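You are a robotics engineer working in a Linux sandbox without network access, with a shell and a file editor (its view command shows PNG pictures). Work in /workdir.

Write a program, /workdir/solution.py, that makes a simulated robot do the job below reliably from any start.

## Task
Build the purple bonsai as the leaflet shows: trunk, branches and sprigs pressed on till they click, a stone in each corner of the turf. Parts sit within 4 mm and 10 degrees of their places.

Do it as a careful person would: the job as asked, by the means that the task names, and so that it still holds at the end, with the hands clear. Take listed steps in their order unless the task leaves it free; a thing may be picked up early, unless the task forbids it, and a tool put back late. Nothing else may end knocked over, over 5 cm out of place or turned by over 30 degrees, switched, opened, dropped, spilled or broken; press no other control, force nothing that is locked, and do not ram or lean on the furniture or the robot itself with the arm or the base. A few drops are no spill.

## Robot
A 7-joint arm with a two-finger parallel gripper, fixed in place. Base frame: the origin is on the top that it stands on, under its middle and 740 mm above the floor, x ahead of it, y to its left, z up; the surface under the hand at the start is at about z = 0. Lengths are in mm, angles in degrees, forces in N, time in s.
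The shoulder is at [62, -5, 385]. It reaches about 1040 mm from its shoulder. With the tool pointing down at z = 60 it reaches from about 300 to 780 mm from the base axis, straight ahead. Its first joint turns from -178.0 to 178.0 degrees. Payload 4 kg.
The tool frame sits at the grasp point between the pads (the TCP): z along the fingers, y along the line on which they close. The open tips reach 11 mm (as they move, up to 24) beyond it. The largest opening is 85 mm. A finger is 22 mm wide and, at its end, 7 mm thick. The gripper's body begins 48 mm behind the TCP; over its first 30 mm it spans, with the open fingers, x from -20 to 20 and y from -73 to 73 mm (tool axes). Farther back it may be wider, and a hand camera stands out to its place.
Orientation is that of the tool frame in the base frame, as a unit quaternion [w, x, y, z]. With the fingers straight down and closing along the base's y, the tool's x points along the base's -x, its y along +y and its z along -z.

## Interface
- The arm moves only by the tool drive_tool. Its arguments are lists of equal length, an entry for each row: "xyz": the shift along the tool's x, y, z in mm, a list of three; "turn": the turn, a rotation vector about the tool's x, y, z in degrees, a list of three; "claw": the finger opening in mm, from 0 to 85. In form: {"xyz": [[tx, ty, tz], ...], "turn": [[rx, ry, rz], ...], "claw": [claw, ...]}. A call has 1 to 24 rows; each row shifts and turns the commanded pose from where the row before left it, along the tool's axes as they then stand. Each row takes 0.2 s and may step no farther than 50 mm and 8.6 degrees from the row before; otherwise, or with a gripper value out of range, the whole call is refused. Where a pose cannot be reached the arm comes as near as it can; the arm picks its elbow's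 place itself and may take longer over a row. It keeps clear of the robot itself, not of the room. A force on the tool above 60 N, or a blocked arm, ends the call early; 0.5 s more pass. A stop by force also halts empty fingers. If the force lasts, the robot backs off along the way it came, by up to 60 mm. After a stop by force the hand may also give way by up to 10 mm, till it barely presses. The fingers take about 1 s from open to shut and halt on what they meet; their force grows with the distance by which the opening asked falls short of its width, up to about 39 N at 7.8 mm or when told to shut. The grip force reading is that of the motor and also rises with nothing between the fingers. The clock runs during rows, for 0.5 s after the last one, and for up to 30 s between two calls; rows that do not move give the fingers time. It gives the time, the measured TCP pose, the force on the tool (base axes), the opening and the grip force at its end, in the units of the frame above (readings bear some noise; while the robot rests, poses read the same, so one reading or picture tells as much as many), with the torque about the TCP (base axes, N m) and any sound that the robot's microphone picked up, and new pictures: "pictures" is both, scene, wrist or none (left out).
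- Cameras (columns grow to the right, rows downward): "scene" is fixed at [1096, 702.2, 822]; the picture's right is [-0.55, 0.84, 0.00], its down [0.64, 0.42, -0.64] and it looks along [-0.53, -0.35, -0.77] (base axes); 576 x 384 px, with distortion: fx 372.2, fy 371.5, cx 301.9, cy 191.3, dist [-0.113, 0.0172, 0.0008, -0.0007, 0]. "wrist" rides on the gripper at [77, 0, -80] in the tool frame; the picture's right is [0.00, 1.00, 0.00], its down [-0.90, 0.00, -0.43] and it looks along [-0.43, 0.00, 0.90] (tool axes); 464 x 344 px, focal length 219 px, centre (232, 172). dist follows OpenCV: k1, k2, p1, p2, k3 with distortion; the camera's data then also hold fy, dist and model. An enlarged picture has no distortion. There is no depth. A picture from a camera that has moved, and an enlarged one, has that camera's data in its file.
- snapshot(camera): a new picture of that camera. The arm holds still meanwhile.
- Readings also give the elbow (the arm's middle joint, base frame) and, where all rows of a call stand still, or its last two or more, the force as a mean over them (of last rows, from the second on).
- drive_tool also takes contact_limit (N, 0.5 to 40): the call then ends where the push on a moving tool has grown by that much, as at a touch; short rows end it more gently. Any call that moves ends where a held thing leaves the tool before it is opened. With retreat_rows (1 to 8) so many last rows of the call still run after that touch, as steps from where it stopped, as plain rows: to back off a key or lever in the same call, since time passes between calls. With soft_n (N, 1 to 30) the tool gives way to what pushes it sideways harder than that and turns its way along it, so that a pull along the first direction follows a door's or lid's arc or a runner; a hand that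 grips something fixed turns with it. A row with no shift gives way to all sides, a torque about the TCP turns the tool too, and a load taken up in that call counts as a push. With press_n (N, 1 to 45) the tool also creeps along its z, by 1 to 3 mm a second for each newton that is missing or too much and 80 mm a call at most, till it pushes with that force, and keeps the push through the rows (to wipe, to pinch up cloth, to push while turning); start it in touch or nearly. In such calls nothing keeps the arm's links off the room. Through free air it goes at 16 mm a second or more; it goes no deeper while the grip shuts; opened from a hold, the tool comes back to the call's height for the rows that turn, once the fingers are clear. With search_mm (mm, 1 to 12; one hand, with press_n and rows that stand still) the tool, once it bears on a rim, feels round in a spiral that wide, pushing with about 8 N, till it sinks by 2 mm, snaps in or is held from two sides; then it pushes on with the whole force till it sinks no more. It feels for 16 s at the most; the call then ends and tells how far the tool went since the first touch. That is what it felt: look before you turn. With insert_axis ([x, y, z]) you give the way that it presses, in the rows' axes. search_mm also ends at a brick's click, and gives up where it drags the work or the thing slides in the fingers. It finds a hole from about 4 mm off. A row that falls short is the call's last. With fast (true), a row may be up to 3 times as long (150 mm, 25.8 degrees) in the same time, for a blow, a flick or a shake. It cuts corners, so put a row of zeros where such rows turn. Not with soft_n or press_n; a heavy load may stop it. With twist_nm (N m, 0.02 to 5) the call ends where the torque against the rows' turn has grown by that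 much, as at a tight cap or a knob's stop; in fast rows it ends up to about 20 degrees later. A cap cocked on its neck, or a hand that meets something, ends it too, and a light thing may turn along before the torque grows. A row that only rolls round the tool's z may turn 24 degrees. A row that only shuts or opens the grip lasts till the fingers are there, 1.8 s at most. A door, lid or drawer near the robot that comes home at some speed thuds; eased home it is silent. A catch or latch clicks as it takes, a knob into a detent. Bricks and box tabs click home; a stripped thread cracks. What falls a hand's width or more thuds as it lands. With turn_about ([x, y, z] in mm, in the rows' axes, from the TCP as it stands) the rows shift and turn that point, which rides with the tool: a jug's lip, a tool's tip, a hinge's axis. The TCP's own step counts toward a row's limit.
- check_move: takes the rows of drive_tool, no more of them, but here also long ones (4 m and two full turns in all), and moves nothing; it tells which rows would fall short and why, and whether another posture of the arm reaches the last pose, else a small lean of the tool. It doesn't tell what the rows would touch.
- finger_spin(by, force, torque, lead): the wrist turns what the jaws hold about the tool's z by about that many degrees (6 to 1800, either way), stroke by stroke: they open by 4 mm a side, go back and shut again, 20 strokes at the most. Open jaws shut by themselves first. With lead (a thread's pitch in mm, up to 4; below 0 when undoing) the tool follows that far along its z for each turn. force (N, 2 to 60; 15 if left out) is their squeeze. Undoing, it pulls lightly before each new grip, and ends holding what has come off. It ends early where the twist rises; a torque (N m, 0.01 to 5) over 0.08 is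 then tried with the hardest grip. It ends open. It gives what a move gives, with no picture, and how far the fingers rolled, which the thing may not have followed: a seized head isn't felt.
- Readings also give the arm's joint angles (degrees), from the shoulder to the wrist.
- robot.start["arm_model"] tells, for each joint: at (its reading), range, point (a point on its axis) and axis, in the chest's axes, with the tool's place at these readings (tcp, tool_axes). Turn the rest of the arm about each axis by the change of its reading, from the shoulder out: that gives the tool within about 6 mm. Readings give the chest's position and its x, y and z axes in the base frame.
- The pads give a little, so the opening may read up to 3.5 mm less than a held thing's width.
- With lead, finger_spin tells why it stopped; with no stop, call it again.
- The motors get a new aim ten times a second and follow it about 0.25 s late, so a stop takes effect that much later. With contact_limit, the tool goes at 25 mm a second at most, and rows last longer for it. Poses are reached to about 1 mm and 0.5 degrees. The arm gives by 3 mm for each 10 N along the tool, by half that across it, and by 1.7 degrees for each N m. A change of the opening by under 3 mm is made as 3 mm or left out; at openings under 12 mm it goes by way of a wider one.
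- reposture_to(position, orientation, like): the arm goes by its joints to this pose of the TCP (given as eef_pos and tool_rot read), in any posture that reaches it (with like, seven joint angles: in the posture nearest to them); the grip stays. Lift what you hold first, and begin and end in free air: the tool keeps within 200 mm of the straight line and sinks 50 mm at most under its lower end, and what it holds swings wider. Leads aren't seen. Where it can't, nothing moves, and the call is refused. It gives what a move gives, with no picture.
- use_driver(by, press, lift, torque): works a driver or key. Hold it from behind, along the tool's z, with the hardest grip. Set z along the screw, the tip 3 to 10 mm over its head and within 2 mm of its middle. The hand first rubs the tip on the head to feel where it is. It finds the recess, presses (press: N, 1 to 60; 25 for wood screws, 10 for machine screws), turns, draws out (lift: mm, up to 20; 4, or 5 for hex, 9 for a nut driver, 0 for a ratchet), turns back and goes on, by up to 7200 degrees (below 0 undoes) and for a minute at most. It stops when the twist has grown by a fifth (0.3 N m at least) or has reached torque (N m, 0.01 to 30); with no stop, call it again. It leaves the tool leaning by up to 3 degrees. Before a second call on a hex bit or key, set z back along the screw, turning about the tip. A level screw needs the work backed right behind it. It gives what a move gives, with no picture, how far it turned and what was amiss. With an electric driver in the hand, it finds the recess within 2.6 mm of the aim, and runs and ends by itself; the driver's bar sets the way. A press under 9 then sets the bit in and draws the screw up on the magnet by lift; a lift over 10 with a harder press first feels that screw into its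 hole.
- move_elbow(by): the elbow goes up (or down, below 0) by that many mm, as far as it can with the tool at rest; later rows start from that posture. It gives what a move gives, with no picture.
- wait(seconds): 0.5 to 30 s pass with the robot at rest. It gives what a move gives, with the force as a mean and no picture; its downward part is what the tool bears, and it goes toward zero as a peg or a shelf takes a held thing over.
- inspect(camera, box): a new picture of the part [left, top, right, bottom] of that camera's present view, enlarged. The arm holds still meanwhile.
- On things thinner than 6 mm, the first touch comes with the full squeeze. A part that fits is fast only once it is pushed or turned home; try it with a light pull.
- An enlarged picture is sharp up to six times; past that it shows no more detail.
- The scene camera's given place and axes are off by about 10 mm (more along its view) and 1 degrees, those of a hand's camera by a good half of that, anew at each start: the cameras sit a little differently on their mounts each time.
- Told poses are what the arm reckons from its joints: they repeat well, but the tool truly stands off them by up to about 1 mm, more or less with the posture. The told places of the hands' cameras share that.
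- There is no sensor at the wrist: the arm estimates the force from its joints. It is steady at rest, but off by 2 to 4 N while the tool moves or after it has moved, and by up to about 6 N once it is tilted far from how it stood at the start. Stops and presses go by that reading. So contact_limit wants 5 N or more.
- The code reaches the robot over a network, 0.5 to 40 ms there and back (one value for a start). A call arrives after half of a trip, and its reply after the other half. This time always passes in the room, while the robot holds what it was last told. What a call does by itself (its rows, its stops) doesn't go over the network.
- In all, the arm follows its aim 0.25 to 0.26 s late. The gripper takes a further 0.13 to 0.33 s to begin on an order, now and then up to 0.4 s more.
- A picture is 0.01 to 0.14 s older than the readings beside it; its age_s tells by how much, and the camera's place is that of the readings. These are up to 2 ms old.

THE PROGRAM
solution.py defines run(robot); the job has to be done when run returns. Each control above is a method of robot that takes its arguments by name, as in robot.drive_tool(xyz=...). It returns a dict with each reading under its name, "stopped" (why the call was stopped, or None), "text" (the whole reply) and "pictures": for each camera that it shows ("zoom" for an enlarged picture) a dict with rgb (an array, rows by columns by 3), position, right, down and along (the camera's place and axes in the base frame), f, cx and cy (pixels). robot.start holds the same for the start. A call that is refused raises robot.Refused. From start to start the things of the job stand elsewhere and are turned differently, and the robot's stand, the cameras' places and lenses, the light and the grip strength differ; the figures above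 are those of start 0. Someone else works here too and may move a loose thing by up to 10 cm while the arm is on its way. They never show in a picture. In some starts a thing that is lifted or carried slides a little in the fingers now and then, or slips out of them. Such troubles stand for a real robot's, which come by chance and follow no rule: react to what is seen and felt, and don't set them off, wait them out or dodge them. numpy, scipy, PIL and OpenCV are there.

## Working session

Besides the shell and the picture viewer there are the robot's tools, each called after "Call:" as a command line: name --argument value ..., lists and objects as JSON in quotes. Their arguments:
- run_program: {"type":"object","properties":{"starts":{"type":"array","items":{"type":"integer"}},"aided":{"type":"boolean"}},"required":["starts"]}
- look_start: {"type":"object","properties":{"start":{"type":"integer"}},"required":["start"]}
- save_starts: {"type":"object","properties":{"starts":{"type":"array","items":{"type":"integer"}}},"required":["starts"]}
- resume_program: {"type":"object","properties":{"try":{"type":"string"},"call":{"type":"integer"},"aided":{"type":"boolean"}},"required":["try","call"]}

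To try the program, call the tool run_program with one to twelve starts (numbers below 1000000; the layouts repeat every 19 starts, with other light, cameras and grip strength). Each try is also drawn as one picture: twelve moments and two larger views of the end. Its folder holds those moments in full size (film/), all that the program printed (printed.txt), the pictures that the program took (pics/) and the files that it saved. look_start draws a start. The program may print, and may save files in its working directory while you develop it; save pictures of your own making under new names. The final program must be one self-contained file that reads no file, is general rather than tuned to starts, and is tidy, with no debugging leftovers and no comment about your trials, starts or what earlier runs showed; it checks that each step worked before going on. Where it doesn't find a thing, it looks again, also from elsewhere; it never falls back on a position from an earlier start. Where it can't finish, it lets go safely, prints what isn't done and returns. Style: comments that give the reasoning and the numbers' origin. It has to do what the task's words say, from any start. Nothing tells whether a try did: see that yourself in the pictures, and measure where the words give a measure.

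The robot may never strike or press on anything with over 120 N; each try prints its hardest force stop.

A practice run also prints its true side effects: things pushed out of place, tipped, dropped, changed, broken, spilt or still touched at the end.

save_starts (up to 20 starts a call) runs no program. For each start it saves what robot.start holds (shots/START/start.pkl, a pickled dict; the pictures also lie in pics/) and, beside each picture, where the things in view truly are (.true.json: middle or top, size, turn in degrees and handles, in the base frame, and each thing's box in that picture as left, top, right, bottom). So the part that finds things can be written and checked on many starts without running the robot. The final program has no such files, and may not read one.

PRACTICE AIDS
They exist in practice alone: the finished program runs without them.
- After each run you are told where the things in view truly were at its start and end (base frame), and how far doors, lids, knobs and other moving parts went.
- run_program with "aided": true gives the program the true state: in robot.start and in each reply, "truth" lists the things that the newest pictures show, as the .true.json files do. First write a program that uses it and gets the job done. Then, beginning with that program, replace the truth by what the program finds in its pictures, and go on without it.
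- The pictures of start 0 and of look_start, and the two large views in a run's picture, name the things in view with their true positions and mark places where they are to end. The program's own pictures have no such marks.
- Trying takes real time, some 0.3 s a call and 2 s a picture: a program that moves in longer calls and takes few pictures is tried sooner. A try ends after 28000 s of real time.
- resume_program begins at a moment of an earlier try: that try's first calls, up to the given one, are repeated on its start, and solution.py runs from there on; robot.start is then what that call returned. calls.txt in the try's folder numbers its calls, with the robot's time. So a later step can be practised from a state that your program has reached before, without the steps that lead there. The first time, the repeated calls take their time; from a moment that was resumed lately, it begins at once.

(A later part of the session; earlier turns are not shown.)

```bash
cd /workdir && cmp solution.py exp/final_063.py && echo same && cat tmp/ends.py && cat tmp/chk2.py && python tmp/ends.py 063
```

```text
same
import sys,glob,cv2,numpy as np,os
# the last three pictures that each try took (its look over the finished tree), side by side
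rows=[]
for R in sorted(glob.glob('/workdir/runs/'+sys.argv[1]+'_*')):
    fs=sorted(glob.glob(R+'/pics/*.png'),key=lambda f:int(os.path.basename(f).split('_')[0]))
    ims=[cv2.imread(f) for f in fs[-24:]]
    def purple(im):
        b,g,r=np.moveaxis(im.astype(int),-1,0); m=((r>g+15)&(b>g+10)&(r<150)).astype(np.uint8)
        return m.mean()
    film=cv2.imread(R+'/film.png')[600:,:640]
    tiles=[cv2.resize(film,(460,288))]+[cv2.resize(im,(388,288)) for im in ims[-11:-8]]
    row=np.hstack(tiles); cv2.putText(row,R.split('_')[-1],(3,18),0,0.7,(0,255,255),2); rows.append(row)
cv2.imwrite('/workdir/tmp/a.png',np.vstack(rows))
import sys,re,numpy as np
# every listed part against its nominal place in the planter's frame, and sprigs also against their own branch
rot=lambda a:np.array([[np.cos(np.radians(a)),-np.sin(np.radians(a))],[np.sin(np.radians(a)),np.cos(np.radians(a))]])
w=lambda a:(a+180)%360-180
ST={'long':((-50,0),180,62,[(100,0,44),(57,34,56),(52,-34,62)],(-98,0)),'short':((32,0),0,82,[(84,0,42),(40,-34,54),(42,34,60)],(71.5,0)),'forked':((-12,42),90,102,[(72,0,44),(26,31,58),(30,-31,62)],(-13.3,76))}
for line in sys.stdin:
    if 'planter' not in line: continue
    T=[(n.strip(),np.array(eval(p)),float(a)) for n,p,a in re.findall(r'([a-z ]+) middle (\[[^\]]+\]), turned (\S+) degrees',line)]
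    _,P,A=T[0]; L=lambda p:np.r_[rot(-A)@(p-P)[:2],p[2]]
    st=[(np.linalg.norm(np.abs(L(p)[:2])-[74,34]),w(a-A),p[2]) for n,p,a in T if 'stone' in n]
    nom=[('trunk',np.array([-10,-12,260.6]))]+[(k,np.r_[np.array(b)+rot(az)@pin[:2],64.6+z+pin[2]+30]) for k,(b,az,z,pins,_) in ST.items() for pin in pins]
    dev=[]
    for n,p,a in T:
        if 'sprig' in n:
            d=[np.linalg.norm(L(p)-q) for _,q in nom]; dev.append((nom[int(np.argmin(d))][0][0]+str(int(np.argmin(d))),round(float(min(d)),1)))
    print(line.split()[0],'stones worst %.1f mm %.0f deg'%(max(x[0] for x in st),max(abs(x[1]) for x in st)),len(st),'| turns',[int(w(a-A)) for n,p,a in T if 'branch' in n or 'trunk' in n],
      'off',[round(float(np.linalg.norm(L(p)[:2]-ST[n.split()[0]][4])),1) for n,p,a in T if 'branch' in n],'| sprigs',' '.join('%s:%.1f'%d for d in sorted(dev)))
```

View /workdir/tmp/a.png

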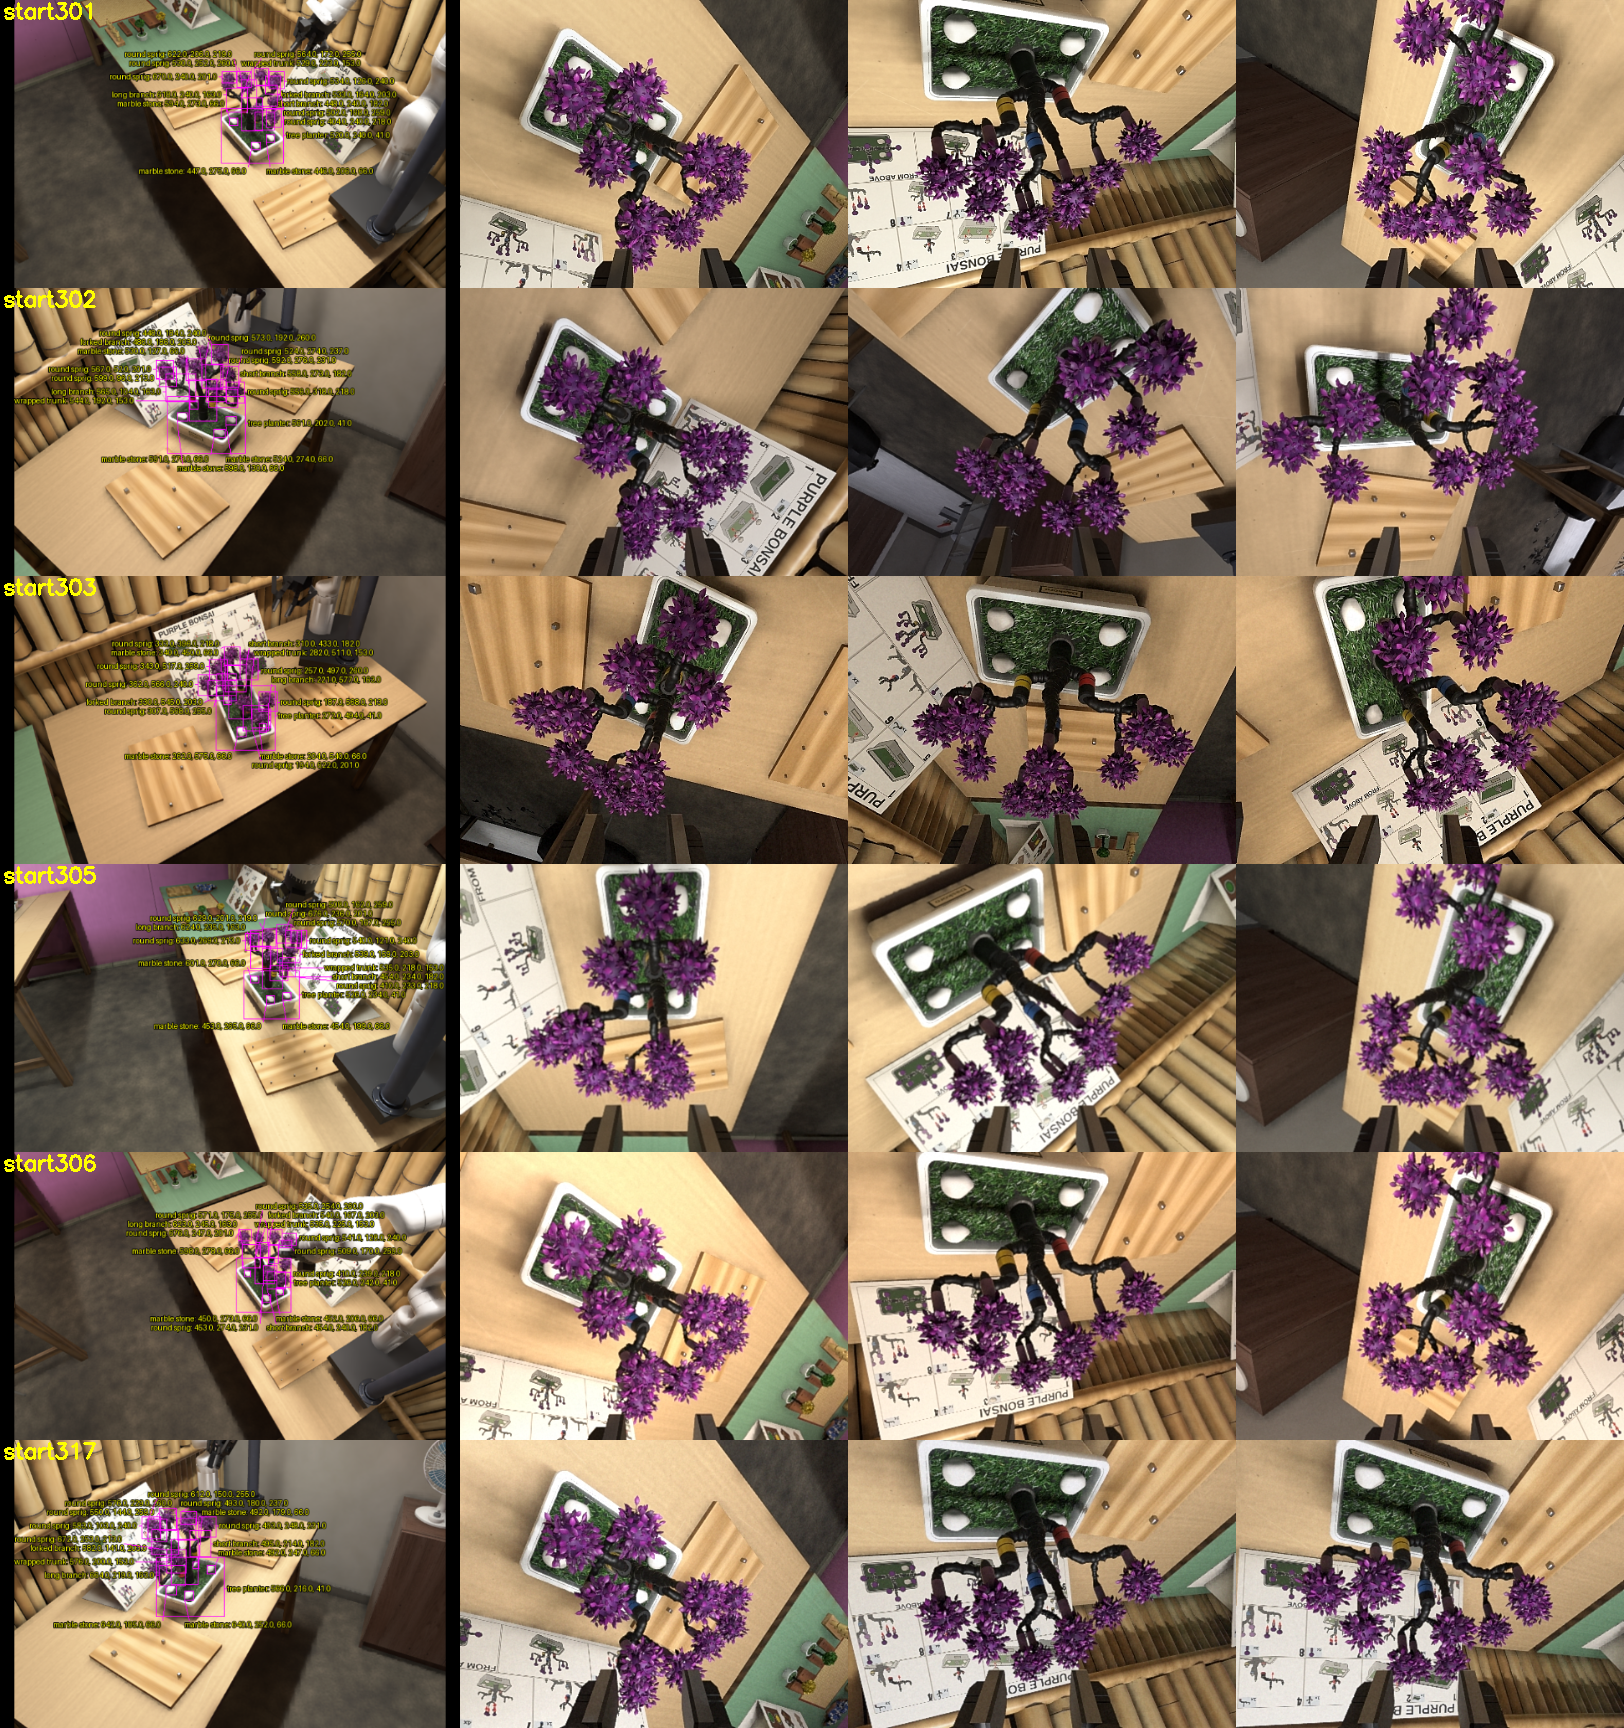

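```bash
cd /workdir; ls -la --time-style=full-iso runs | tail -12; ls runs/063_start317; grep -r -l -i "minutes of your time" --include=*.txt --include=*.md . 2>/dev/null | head
```

```text
drwxr-xr-x   4 agent agent 4096 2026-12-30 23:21:20.566907997 +0000 060_start126
drwxr-xr-x   4 agent agent 4096 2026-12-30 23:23:44.922914085 +0000 060_start154
drwxr-xr-x   4 agent agent 4096 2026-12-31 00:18:56.039053743 +0000 061_start201
drwxr-xr-x   4 agent agent 4096 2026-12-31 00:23:22.755064992 +0000 061_start202
drwxr-xr-x   4 agent agent 4096 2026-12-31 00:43:41.831116411 +0000 061_start203
drwxr-xr-x   4 agent agent 4096 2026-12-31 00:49:01.611129899 +0000 062_start203
drwxr-xr-x   4 agent agent 4096 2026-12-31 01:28:24.379229556 +0000 063_start301
drwxr-xr-x   4 agent agent 4096 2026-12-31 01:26:36.423225003 +0000 063_start302
drwxr-xr-x   4 agent agent 4096 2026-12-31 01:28:21.207229423 +0000 063_start303
drwxr-xr-x   4 agent agent 4096 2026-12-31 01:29:38.839232697 +0000 063_start305
drwxr-xr-x   4 agent agent 4096 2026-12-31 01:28:22.271229468 +0000 063_start306
drwxr-xr-x   4 agent agent 4096 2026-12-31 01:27:22.291226938 +0000 063_start317
calls.txt
film
film.png
pics
printed.txt
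solution.py
```

```bash
cd /workdir && ls -la --time-style=full-iso solution.py exp/final_0*.py; for d in runs/063_*; do echo "$d: $(tail -n 2 $d/printed.txt | tr '\n' ' ') | snaps: $(grep -c -i -E 'snap|click' $d/calls.txt)"; done
```

```text
-rw-r--r-- 1 agent agent 147699 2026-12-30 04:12:07.515430167 +0000 exp/final_039.py
-rw-r--r-- 1 agent agent 153282 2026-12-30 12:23:03.963431905 +0000 exp/final_046.py
-rw-r--r-- 1 agent agent 154375 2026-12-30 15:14:49.087477249 +0000 exp/final_049.py
-rw-r--r-- 1 agent agent 156826 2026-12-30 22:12:31.163565990 +0000 exp/final_059.py
-rw-r--r-- 1 agent agent 157944 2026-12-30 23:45:54.188292103 +0000 exp/final_061.py
-rw-r--r-- 1 agent agent 158285 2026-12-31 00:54:48.817677998 +0000 exp/final_063.py
-rw-r--r-- 1 agent agent 158285 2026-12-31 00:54:47.943969503 +0000 solution.py
runs/063_start301: The bonsai is built.  | snaps: 1
runs/063_start302: The bonsai is built.  | snaps: 1
runs/063_start303: The bonsai is built.  | snaps: 1
runs/063_start305: The bonsai is built.  | snaps: 1
runs/063_start306: The bonsai is built.  | snaps: 1
runs/063_start317: The bonsai is built.  | snaps: 1
```

Call:
run_program --starts '[307,308,309,310,311,312]' --aided false

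```text
start 307: the program ran to its end; ended at 2140 s after 1367 calls; force stops 0; side effects: none; picture: runs/064_start307/film.png
truly, at the start (base frame, mm): tree planter middle [577.0, -220.0, 41.0], turned -136.0 degrees; marble stone middle [711.0, -97.0, 10.0], turned -149.0 degrees; marble stone middle [551.0, 100.0, 10.0], turned -6.0 degrees; marble stone middle [452.0, -315.0, 10.0], turned -19.0 degrees; marble stone middle [598.0, 7.0, 10.0], turned 60.0 degrees; wrapped trunk middle [775.0, -617.0, 35.0], turned 126.0 degrees; long branch middle [775.0, -424.0, 50.0], turned 143.0 degrees; short branch middle [837.0, -295.0, 33.0], turned -117.0 degrees; forked branch middle [690.0, -310.0, 23.0], turned -43.0 degrees; round sprig middle [648.0, -55.0, 21.0], turned 153.0 degrees; round sprig middle [509.0, -55.0, 21.0], turned -149.0 degrees; round sprig middle [361.0, -124.0, 21.0], turned 123.0 degrees; round sprig middle [426.0, 79.0, 35.0], turned -157.0 degrees; round sprig middle [494.0, 49.0, 35.0], turned -96.0 degrees; round sprig middle [304.0, 219.0, 21.0], turned 7.0 degrees; round sprig middle [439.0, -145.0, 21.0], turned -25.0 degrees
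truly, at the end (base frame, mm): tree planter middle [577.0, -220.0, 41.0], turned -136.0 degrees; marble stone middle [606.0, -145.0, 66.0], turned -135.0 degrees; marble stone middle [653.0, -194.0, 66.0], turned -137.0 degrees; marble stone middle [548.0, -296.0, 66.0], turned -135.0 degrees; marble stone middle [500.0, -249.0, 66.0], turned -137.0 degrees; wrapped trunk middle [595.0, -226.0, 153.0], turned -137.0 degrees; long branch middle [648.0, -153.0, 163.0], turned -136.0 degrees; short branch middle [525.0, -269.0, 182.0], turned -136.0 degrees; forked branch middle [639.0, -266.0, 203.0], turned -135.0 degrees; round sprig middle [686.0, -117.0, 201.0], turned 41.0 degrees; round sprig middle [576.0, -204.0, 260.0], turned -106.0 degrees; round sprig middle [547.0, -295.0, 237.0], turned 127.0 degrees; round sprig middle [614.0, -285.0, 259.0], turned 103.0 degrees; round sprig middle [493.0, -300.0, 218.0], turned 162.0 degrees; round sprig middle [675.0, -175.0, 219.0], turned 34.0 degrees; round sprig middle [655.0, -239.0, 255.0], turned 38.0 degrees
The bonsai is built.

start 308: the program ran to its end; ended at 2289 s after 1397 calls; force stops 0; side effects: none; picture: runs/064_start308/film.png
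truly, at the start (base frame, mm): tree planter middle [520.0, 240.0, 41.0], turned 180.0 degrees; marble stone middle [659.0, 390.0, 10.0], turned -128.0 degrees; marble stone middle [531.0, 350.0, 10.0], turned -101.0 degrees; marble stone middle [576.0, 97.0, 10.0], turned -64.0 degrees; marble stone middle [448.0, 359.0, 10.0], turned -104.0 degrees; wrapped trunk middle [902.0, 431.0, 41.0], turned -173.0 degrees; long branch middle [857.0, 260.0, 50.0], turned 171.0 degrees; short branch middle [751.0, 315.0, 40.0], turned -98.0 degrees; forked branch middle [747.0, 168.0, 33.0], turned -31.0 degrees; round sprig middle [599.0, 459.0, 21.0], turned -85.0 degrees; round sprig middle [84.0, 305.0, 21.0], turned 18.0 degrees; round sprig middle [353.0, 306.0, 21.0], turned -48.0 degrees; round sprig middle [192.0, 316.0, 35.0], turned 137.0 degrees; round sprig middle [197.0, 182.0, 35.0], turned -79.0 degrees; round sprig middle [432.0, 460.0, 21.0], turned 137.0 degrees; round sprig middle [273.0, 206.0, 35.0], turned -165.0 degrees
truly, at the end (base frame, mm): tree planter middle [520.0, 240.0, 41.0], turned -180.0 degrees; marble stone middle [594.0, 274.0, 66.0], turned 176.0 degrees; marble stone middle [445.0, 206.0, 66.0], turned -177.0 degrees; marble stone middle [447.0, 274.0, 66.0], turned 176.0 degrees; marble stone middle [594.0, 206.0, 66.0], turned 179.0 degrees; wrapped trunk middle [529.0, 223.0, 153.0], turned 178.0 degrees; long branch middle [618.0, 239.0, 163.0], turned -180.0 degrees; short branch middle [448.0, 241.0, 182.0], turned 180.0 degrees; forked branch middle [532.0, 164.0, 203.0], turned -180.0 degrees; round sprig middle [446.0, 208.0, 237.0], turned 85.0 degrees; round sprig middle [622.0, 205.0, 219.0], turned 69.0 degrees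; round sprig middle [448.0, 276.0, 231.0], turned 71.0 degrees; round sprig middle [563.0, 172.0, 255.0], turned -167.0 degrees; round sprig middle [404.0, 242.0, 218.0], turned 62.0 degrees; round sprig middle [670.0, 239.0, 201.0], turned 58.0 degrees; round sprig middle [532.0, 126.0, 240.0], turned 73.0 degrees
The bonsai is built.

start 309: the program ran to its end; ended at 2025 s after 1291 calls; force stops 0; side effects: none; picture: runs/064_start309/film.png
truly, at the start (base frame, mm): tree planter middle [536.0, -228.0, 41.0], turned 119.0 degrees; marble stone middle [731.0, -210.0, 10.0], turned 103.0 degrees; marble stone middle [351.0, -240.0, 10.0], turned 115.0 degrees; marble stone middle [565.0, -43.0, 10.0], turned -154.0 degrees; marble stone middle [690.0, -164.0, 10.0], turned -90.0 degrees; wrapped trunk middle [822.0, -583.0, 35.0], turned -73.0 degrees; long branch middle [800.0, -441.0, 50.0], turned 121.0 degrees; short branch middle [940.0, -411.0, 33.0], turned -171.0 degrees; forked branch middle [636.0, -541.0, 20.0], turned 52.0 degrees; round sprig middle [524.0, 137.0, 21.0], turned 39.0 degrees; round sprig middle [384.0, 253.0, 21.0], turned -156.0 degrees; round sprig middle [396.0, 127.0, 35.0], turned 97.0 degrees; round sprig middle [633.0, 30.0, 21.0], turned -23.0 degrees; round sprig middle [442.0, -109.0, 21.0], turned -26.0 degrees; round sprig middle [515.0, 5.0, 21.0], turned 81.0 degrees; round sprig middle [686.0, -38.0, 21.0], turned 79.0 degrees
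truly, at the end (base frame, mm): tree planter middle [536.0, -228.0, 41.0], turned 119.0 degrees; marble stone middle [543.0, -310.0, 66.0], turned 117.0 degrees; marble stone middle [470.0, -180.0, 66.0], turned 117.0 degrees; marble stone middle [529.0, -147.0, 66.0], turned 119.0 degrees; marble stone middle [601.0, -276.0, 66.0], turned 120.0 degrees; wrapped trunk middle [526.0, -245.0, 153.0], turned 120.0 degrees; long branch middle [585.0, -313.0, 163.0], turned 119.0 degrees; short branch middle [501.0, -166.0, 182.0], turned 119.0 degrees; forked branch middle [477.0, -278.0, 203.0], turned 120.0 degrees; round sprig middle [444.0, -297.0, 240.0], turned -19.0 degrees; round sprig middle [611.0, -359.0, 201.0], turned 101.0 degrees; round sprig middle [500.0, -301.0, 255.0], turned -7.0 degrees; round sprig middle [465.0, -249.0, 259.0], turned 20.0 degrees; round sprig middle [558.0, -334.0, 219.0], turned -23.0 degrees; round sprig middle [619.0, -305.0, 213.0], turned -14.0 degrees; round sprig middle [480.0, -127.0, 218.0], turned -19.0 degrees
The bonsai is built.

start 310: the program ran to its end; ended at 2089 s after 1273 calls; force stops 0; side effects: none; picture: runs/064_start310/film.png
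truly, at the start (base frame, mm): tree planter middle [537.0, -198.0, 41.0], turned 135.0 degrees; marble stone middle [496.0, -11.0, 10.0], turned 170.0 degrees; marble stone middle [641.0, -94.0, 10.0], turned 35.0 degrees; marble stone middle [407.0, -282.0, 10.0], turned 3.0 degrees; marble stone middle [588.0, -54.0, 10.0], turned 151.0 degrees; wrapped trunk middle [813.0, -563.0, 43.0], turned -160.0 degrees; long branch middle [815.0, -431.0, 50.0], turned 125.0 degrees; short branch middle [905.0, -298.0, 33.0], turned 167.0 degrees; forked branch middle [607.0, -412.0, 25.0], turned 12.0 degrees; round sprig middle [401.0, -97.0, 21.0], turned 109.0 degrees; round sprig middle [544.0, 57.0, 21.0], turned -31.0 degrees; round sprig middle [426.0, 243.0, 21.0], turned 59.0 degrees; round sprig middle [443.0, 47.0, 35.0], turned -13.0 degrees; round sprig middle [363.0, 260.0, 21.0], turned 161.0 degrees; round sprig middle [226.0, -81.0, 21.0], turned 80.0 degrees; round sprig middle [322.0, 6.0, 36.0], turned -40.0 degrees
truly, at the end (base frame, mm): tree planter middle [538.0, -198.0, 41.0], turned 135.0 degrees; marble stone middle [462.0, -171.0, 66.0], turned 138.0 degrees; marble stone middle [614.0, -227.0, 66.0], turned 138.0 degrees; marble stone middle [566.0, -275.0, 66.0], turned 134.0 degrees; marble stone middle [509.0, -123.0, 66.0], turned 137.0 degrees; wrapped trunk middle [532.0, -216.0, 153.0], turned 135.0 degrees; long branch middle [606.0, -267.0, 163.0], turned 135.0 degrees; short branch middle [487.0, -148.0, 182.0], turned 135.0 degrees; forked branch middle [493.0, -261.0, 203.0], turned 135.0 degrees; round sprig middle [461.0, -170.0, 237.0], turned 27.0 degrees; round sprig middle [455.0, -116.0, 218.0], turned 12.0 degrees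; round sprig middle [466.0, -288.0, 240.0], turned -178.0 degrees; round sprig middle [474.0, -236.0, 259.0], turned 113.0 degrees; round sprig middle [553.0, -197.0, 260.0], turned 112.0 degrees; round sprig middle [585.0, -294.0, 219.0], turned -103.0 degrees; round sprig middle [637.0, -250.0, 213.0], turned 8.0 degrees
The bonsai is built.

start 311: the program ran to its end; ended at 2075 s after 1308 calls; force stops 0; side effects: none; picture: runs/064_start311/film.png
truly, at the start (base frame, mm): tree planter middle [527.0, 196.0, 41.0], turned -180.0 degrees; marble stone middle [524.0, 310.0, 10.0], turned -151.0 degrees; marble stone middle [637.0, 57.0, 10.0], turned -100.0 degrees; marble stone middle [495.0, 53.0, 10.0], turned 151.0 degrees; marble stone middle [410.0, 349.0, 10.0], turned 126.0 degrees; wrapped trunk middle [811.0, 309.0, 44.0], turned 11.0 degrees; long branch middle [786.0, 196.0, 32.0], turned 180.0 degrees; short branch middle [976.0, 282.0, 30.0], turned -23.0 degrees; forked branch middle [890.0, -5.0, 23.0], turned -129.0 degrees; round sprig middle [399.0, 137.0, 21.0], turned -163.0 degrees; round sprig middle [376.0, 316.0, 21.0], turned -9.0 degrees; round sprig middle [167.0, 371.0, 21.0], turned -154.0 degrees; round sprig middle [56.0, 366.0, 21.0], turned -68.0 degrees; round sprig middle [496.0, 402.0, 21.0], turned -133.0 degrees; round sprig middle [226.0, 226.0, 35.0], turned 55.0 degrees; round sprig middle [321.0, 201.0, 35.0], turned 166.0 degrees
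truly, at the end (base frame, mm): tree planter middle [527.0, 197.0, 41.0], turned -180.0 degrees; marble stone middle [454.0, 161.0, 66.0], turned 179.0 degrees; marble stone middle [599.0, 231.0, 66.0], turned 180.0 degrees; marble stone middle [600.0, 163.0, 66.0], turned 178.0 degrees; marble stone middle [455.0, 229.0, 66.0], turned -179.0 degrees; wrapped trunk middle [536.0, 180.0, 153.0], turned -179.0 degrees; long branch middle [625.0, 197.0, 163.0], turned 180.0 degrees; short branch middle [455.0, 195.0, 182.0], turned -179.0 degrees; forked branch middle [541.0, 121.0, 203.0], turned -179.0 degrees; round sprig middle [453.0, 161.0, 237.0], turned -53.0 degrees; round sprig middle [677.0, 197.0, 201.0], turned -83.0 degrees; round sprig middle [510.0, 124.0, 259.0], turned -139.0 degrees; round sprig middle [572.0, 129.0, 255.0], turned 15.0 degrees; round sprig middle [542.0, 83.0, 240.0], turned -150.0 degrees; round sprig middle [629.0, 163.0, 219.0], turned -147.0 degrees; round sprig middle [537.0, 209.0, 260.0], turned -142.0 degrees
The bonsai is built.

start 312: the program ran to its end; ended at 2141 s after 1304 calls; force stops 0; side effects: none; picture: runs/064_start312/film.png
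truly, at the start (base frame, mm): tree planter middle [526.0, 238.0, 41.0], turned 176.0 degrees; marble stone middle [363.0, 219.0, 10.0], turned 6.0 degrees; marble stone middle [621.0, 119.0, 10.0], turned 16.0 degrees; marble stone middle [504.0, 354.0, 10.0], turned 73.0 degrees; marble stone middle [409.0, 420.0, 10.0], turned 39.0 degrees; wrapped trunk middle [936.0, 177.0, 46.0], turned -130.0 degrees; long branch middle [861.0, 288.0, 50.0], turned -166.0 degrees; short branch middle [754.0, 442.0, 21.0], turned -11.0 degrees; forked branch middle [720.0, 249.0, 23.0], turned 96.0 degrees; round sprig middle [364.0, 329.0, 21.0], turned -26.0 degrees; round sprig middle [303.0, 464.0, 21.0], turned 63.0 degrees; round sprig middle [247.0, 244.0, 35.0], turned 37.0 degrees; round sprig middle [49.0, 328.0, 21.0], turned 152.0 degrees; round sprig middle [249.0, 89.0, 21.0], turned 22.0 degrees; round sprig middle [68.0, 420.0, 21.0], turned -146.0 degrees; round sprig middle [503.0, 91.0, 21.0], turned -165.0 degrees
truly, at the end (base frame, mm): tree planter middle [526.0, 238.0, 41.0], turned 176.0 degrees; marble stone middle [597.0, 199.0, 66.0], turned 174.0 degrees; marble stone middle [455.0, 275.0, 66.0], turned 178.0 degrees; marble stone middle [450.0, 209.0, 66.0], turned 177.0 degrees; marble stone middle [602.0, 266.0, 66.0], turned 176.0 degrees; wrapped trunk middle [534.0, 220.0, 153.0], turned 176.0 degrees; long branch middle [624.0, 232.0, 163.0], turned 176.0 degrees; short branch middle [455.0, 242.0, 182.0], turned 176.0 degrees; forked branch middle [534.0, 161.0, 203.0], turned 176.0 degrees; round sprig middle [450.0, 209.0, 237.0], turned 84.0 degrees; round sprig middle [532.0, 123.0, 240.0], turned -148.0 degrees; round sprig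 middle [566.0, 167.0, 255.0], turned 98.0 degrees; round sprig middle [504.0, 167.0, 259.0], turned 62.0 degrees; round sprig middle [626.0, 197.0, 219.0], turned -137.0 degrees; round sprig middle [676.0, 228.0, 201.0], turned 172.0 degrees; round sprig middle [411.0, 245.0, 218.0], turned 94.0 degrees
The bonsai is built.
```

```bash
cd /workdir
python tmp/chk2.py <<'E'
307 : tree planter middle [577.0, -220.0, 41.0], turned -136.0 degrees; marble stone middle [606.0, -145.0, 66.0], turned -135.0 degrees; marble stone middle [653.0, -194.0, 66.0], turned -137.0 degrees; marble stone middle [548.0, -296.0, 66.0], turned -135.0 degrees; marble stone middle [500.0, -249.0, 66.0], turned -137.0 degrees; wrapped trunk middle [595.0, -226.0, 153.0], turned -137.0 degrees; long branch middle [648.0, -153.0, 163.0], turned -136.0 degrees; short branch middle [525.0, -269.0, 182.0], turned -136.0 degrees; forked branch middle [639.0, -266.0, 203.0], turned -135.0 degrees; round sprig middle [686.0, -117.0, 201.0], turned 41.0 degrees; round sprig middle [576.0, -204.0, 260.0], turned -106.0 degrees; round sprig middle [547.0, -295.0, 237.0], turned 127.0 degrees; round sprig middle [614.0, -285.0, 259.0], turned 103.0 degrees; round sprig middle [493.0, -300.0, 218.0], turned 162.0 degrees; round sprig middle [675.0, -175.0, 219.0], turned 34.0 degrees; round sprig middle [655.0, -239.0, 255.0], turned 38.0 degrees
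308 : tree planter middle [520.0, 240.0, 41.0], turned -180.0 degrees; marble stone middle [594.0, 274.0, 66.0], turned 176.0 degrees; marble stone middle [445.0, 206.0, 66.0], turned -177.0 degrees; marble stone middle [447.0, 274.0, 66.0], turned 176.0 degrees; marble stone middle [594.0, 206.0, 66.0], turned 179.0 degrees; wrapped trunk middle [529.0, 223.0, 153.0], turned 178.0 degrees; long branch middle [618.0, 239.0, 163.0], turned -180.0 degrees; short branch middle [448.0, 241.0, 182.0], turned 180.0 degrees; forked branch middle [532.0, 164.0, 203.0], turned -180.0 degrees; round sprig middle [446.0, 208.0, 237.0], turned 85.0 degrees; round sprig middle [622.0, 205.0, 219.0], turned 69.0 degrees; round sprig middle [448.0, 276.0, 231.0], turned 71.0 degrees; round sprig middle [563.0, 172.0, 255.0], turned -167.0 degrees; round sprig middle [404.0, 242.0, 218.0], turned 62.0 degrees; round sprig middle [670.0, 239.0, 201.0], turned 58.0 degrees; round sprig middle [532.0, 126.0, 240.0], turned 73.0 degrees
309 : tree planter middle [536.0, -228.0, 41.0], turned 119.0 degrees; marble stone middle [543.0, -310.0, 66.0], turned 117.0 degrees; marble stone middle [470.0, -180.0, 66.0], turned 117.0 degrees; marble stone middle [529.0, -147.0, 66.0], turned 119.0 degrees; marble stone middle [601.0, -276.0, 66.0], turned 120.0 degrees; wrapped trunk middle [526.0, -245.0, 153.0], turned 120.0 degrees; long branch middle [585.0, -313.0, 163.0], turned 119.0 degrees; short branch middle [501.0, -166.0, 182.0], turned 119.0 degrees; forked branch middle [477.0, -278.0, 203.0], turned 120.0 degrees; round sprig middle [444.0, -297.0, 240.0], turned -19.0 degrees; round sprig middle [611.0, -359.0, 201.0], turned 101.0 degrees; round sprig middle [500.0, -301.0, 255.0],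 turned -7.0 degrees; round sprig middle [465.0, -249.0, 259.0], turned 20.0 degrees; round sprig middle [558.0, -334.0, 219.0], turned -23.0 degrees; round sprig middle [619.0, -305.0, 213.0], turned -14.0 degrees; round sprig middle [480.0, -127.0, 218.0], turned -19.0 degrees
310 : tree planter middle [538.0, -198.0, 41.0], turned 135.0 degrees; marble stone middle [462.0, -171.0, 66.0], turned 138.0 degrees; marble stone middle [614.0, -227.0, 66.0], turned 138.0 degrees; marble stone middle [566.0, -275.0, 66.0], turned 134.0 degrees; marble stone middle [509.0, -123.0, 66.0], turned 137.0 degrees; wrapped trunk middle [532.0, -216.0, 153.0], turned 135.0 degrees; long branch middle [606.0, -267.0, 163.0], turned 135.0 degrees; short branch middle [487.0, -148.0, 182.0], turned 135.0 degrees; forked branch middle [493.0, -261.0, 203.0], turned 135.0 degrees; round sprig middle [461.0, -170.0, 237.0], turned 27.0 degrees; round sprig middle [455.0, -116.0, 218.0], turned 12.0 degrees; round sprig middle [466.0, -288.0, 240.0], turned -178.0 degrees; round sprig middle [474.0, -236.0, 259.0], turned 113.0 degrees; round sprig middle [553.0, -197.0, 260.0], turned 112.0 degrees; round sprig middle [585.0, -294.0, 219.0], turned -103.0 degrees; round sprig middle [637.0, -250.0, 213.0], turned 8.0 degrees
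311 : tree planter middle [527.0, 197.0, 41.0], turned -180.0 degrees; marble stone middle [454.0, 161.0, 66.0], turned 179.0 degrees; marble stone middle [599.0, 231.0, 66.0], turned 180.0 degrees; marble stone middle [600.0, 163.0, 66.0], turned 178.0 degrees; marble stone middle [455.0, 229.0, 66.0], turned -179.0 degrees; wrapped trunk middle [536.0, 180.0, 153.0], turned -179.0 degrees; long branch middle [625.0, 197.0, 163.0], turned 180.0 degrees; short branch middle [455.0, 195.0, 182.0], turned -179.0 degrees; forked branch middle [541.0, 121.0, 203.0], turned -179.0 degrees; round sprig middle [453.0, 161.0, 237.0], turned -53.0 degrees; round sprig middle [677.0, 197.0, 201.0], turned -83.0 degrees; round sprig middle [510.0, 124.0, 259.0], turned -139.0 degrees; round sprig middle [572.0, 129.0, 255.0], turned 15.0 degrees; round sprig middle [542.0, 83.0, 240.0], turned -150.0 degrees; round sprig middle [629.0, 163.0, 219.0], turned -147.0 degrees; round sprig middle [537.0, 209.0, 260.0], turned -142.0 degrees
312 : tree planter middle [526.0, 238.0, 41.0], turned 176.0 degrees; marble stone middle [597.0, 199.0, 66.0], turned 174.0 degrees; marble stone middle [455.0, 275.0, 66.0], turned 178.0 degrees; marble stone middle [450.0, 209.0, 66.0], turned 177.0 degrees; marble stone middle [602.0, 266.0, 66.0], turned 176.0 degrees; wrapped trunk middle [534.0, 220.0, 153.0], turned 176.0 degrees; long branch middle [624.0, 232.0, 163.0], turned 176.0 degrees; short branch middle [455.0, 242.0, 182.0], turned 176.0 degrees; forked branch middle [534.0, 161.0, 203.0], turned 176.0 degrees; round sprig middle [450.0, 209.0, 237.0], turned 84.0 degrees; round sprig middle [532.0, 123.0, 240.0], turned -148.0 degrees; round sprig middle [566.0, 167.0, 255.0], turned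 98.0 degrees; round sprig middle [504.0, 167.0, 259.0], turned 62.0 degrees; round sprig middle [626.0, 197.0, 219.0], turned -137.0 degrees; round sprig middle [676.0, 228.0, 201.0], turned 172.0 degrees; round sprig middle [411.0, 245.0, 218.0], turned 94.0 degrees
E
python tmp/ends.py 064; head -c 900 runs/064_start307/calls.txt; echo; for d in runs/063_* runs/064_*; do echo "$d: $(cat $d/printed.txt | tr '\n' ' ') | left-tool: $(grep -c -i 'left the tool' $d/calls.txt) thud: $(grep -c -i thud $d/calls.txt) $(cmp $d/solution.py solution.py && echo same)"; done; grep -i -E 'snap|click' runs/064_start307/calls.txt | cut -c1-300 | head -5
```

```text
307 stones worst 2.1 mm 1 deg 4 | turns [-1, 0, 0, 1] off [1.2, 0.9, 0.7] | sprigs f8:0.4 f9:0.8 l1:1.7 l3:1.8 s4:1.0 s6:1.0 t0:0.7
308 stones worst 1.0 mm 4 deg 4 | turns [-2, 0, 0, 0] off [1.0, 1.1, 1.3] | sprigs f7:0.6 f8:0.4 l1:1.1 l3:1.1 s4:2.1 s5:2.0 s6:2.0
309 stones worst 1.2 mm 2 deg 4 | turns [1, 0, 0, 1] off [1.7, 0.6, 1.8] | sprigs f7:3.8 f8:3.6 f9:3.0 l1:2.3 l2:1.4 l3:2.3 s4:0.8
310 stones worst 1.5 mm 3 deg 4 | turns [0, 0, 0, 0] off [1.3, 0.7, 0.7] | sprigs f7:1.1 f9:0.7 l2:0.9 l3:1.2 s4:1.1 s6:0.8 t0:0.9
311 stones worst 2.8 mm 2 deg 4 | turns [1, 0, 1, 1] off [0.0, 2.1, 0.7] | sprigs f7:3.1 f8:2.0 f9:2.3 l1:0.4 l3:0.4 s6:2.0 t0:0.6
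312 stones worst 2.1 mm 2 deg 4 | turns [0, 0, 0, 0] off [0.9, 1.0, 0.3] | sprigs f7:2.1 f8:1.9 f9:2.1 l1:0.7 l3:0.7 s4:1.4 s6:0.5
1 2.0 s drive_tool
2 4.3 s reposture_to
3 5.3 s wait
4 5.3 s snapshot
5 5.4 s inspect
6 7.9 s reposture_to
7 10.3 s reposture_to
8 11.3 s wait
9 11.3 s inspect
10 14.3 s reposture_to
11 17.1 s reposture_to
12 19.9 s reposture_to
13 22.7 s reposture_to
14 24.6 s reposture_to
15 25.6 s wait
16 25.6 s inspect
17 28.4 s reposture_to
18 31.0 s reposture_to
19 33.5 s reposture_to
20 34.5 s wait
21 34.5 s inspect
22 37.3 s reposture_to
23 40.0 s reposture_to
24 42.8 s reposture_to
25 45.5 s reposture_to
26 48.2 s reposture_to
27 49.2 s wait
28 49.3 s inspect
29 51.5 s reposture_to
30 53.7 s reposture_to
31 55.9 s reposture_to
32 56.9 s wait
33 56.9 s inspect
34 59.6 s reposture_to
35 60.6 s wait
36 60.6 s inspect
37 62.9 s reposture_to
38 65.2 s reposture_to
39 66.2 s wait
40 66.2 s inspect
41 69.1 s reposture_to
42 71.8 s reposture_to
43 74.5 s reposture_to
44 77.2 s reposture_to
45 80.0 s rep
runs/063_start301: The bonsai is built.  | left-tool: 0 thud: 0 same
runs/063_start302: The bonsai is built.  | left-tool: 0 thud: 0 same
runs/063_start303: The bonsai is built.  | left-tool: 0 thud: 0 same
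runs/063_start305: The bonsai is built.  | left-tool: 0 thud: 0 same
runs/063_start306: The bonsai is built.  | left-tool: 0 thud: 0 same
runs/063_start317: The bonsai is built.  | left-tool: 0 thud: 0 same
runs/064_start307: The bonsai is built.  | left-tool: 0 thud: 0 same
runs/064_start308: The bonsai is built.  | left-tool: 0 thud: 0 same
runs/064_start309: The bonsai is built.  | left-tool: 0 thud: 0 same
runs/064_start310: The bonsai is built.  | left-tool: 0 thud: 0 same
runs/064_start311: The bonsai is built.  | left-tool: 0 thud: 0 same
runs/064_start312: The bonsai is built.  | left-tool: 0 thud: 0 same
4 5.3 s snapshot
```

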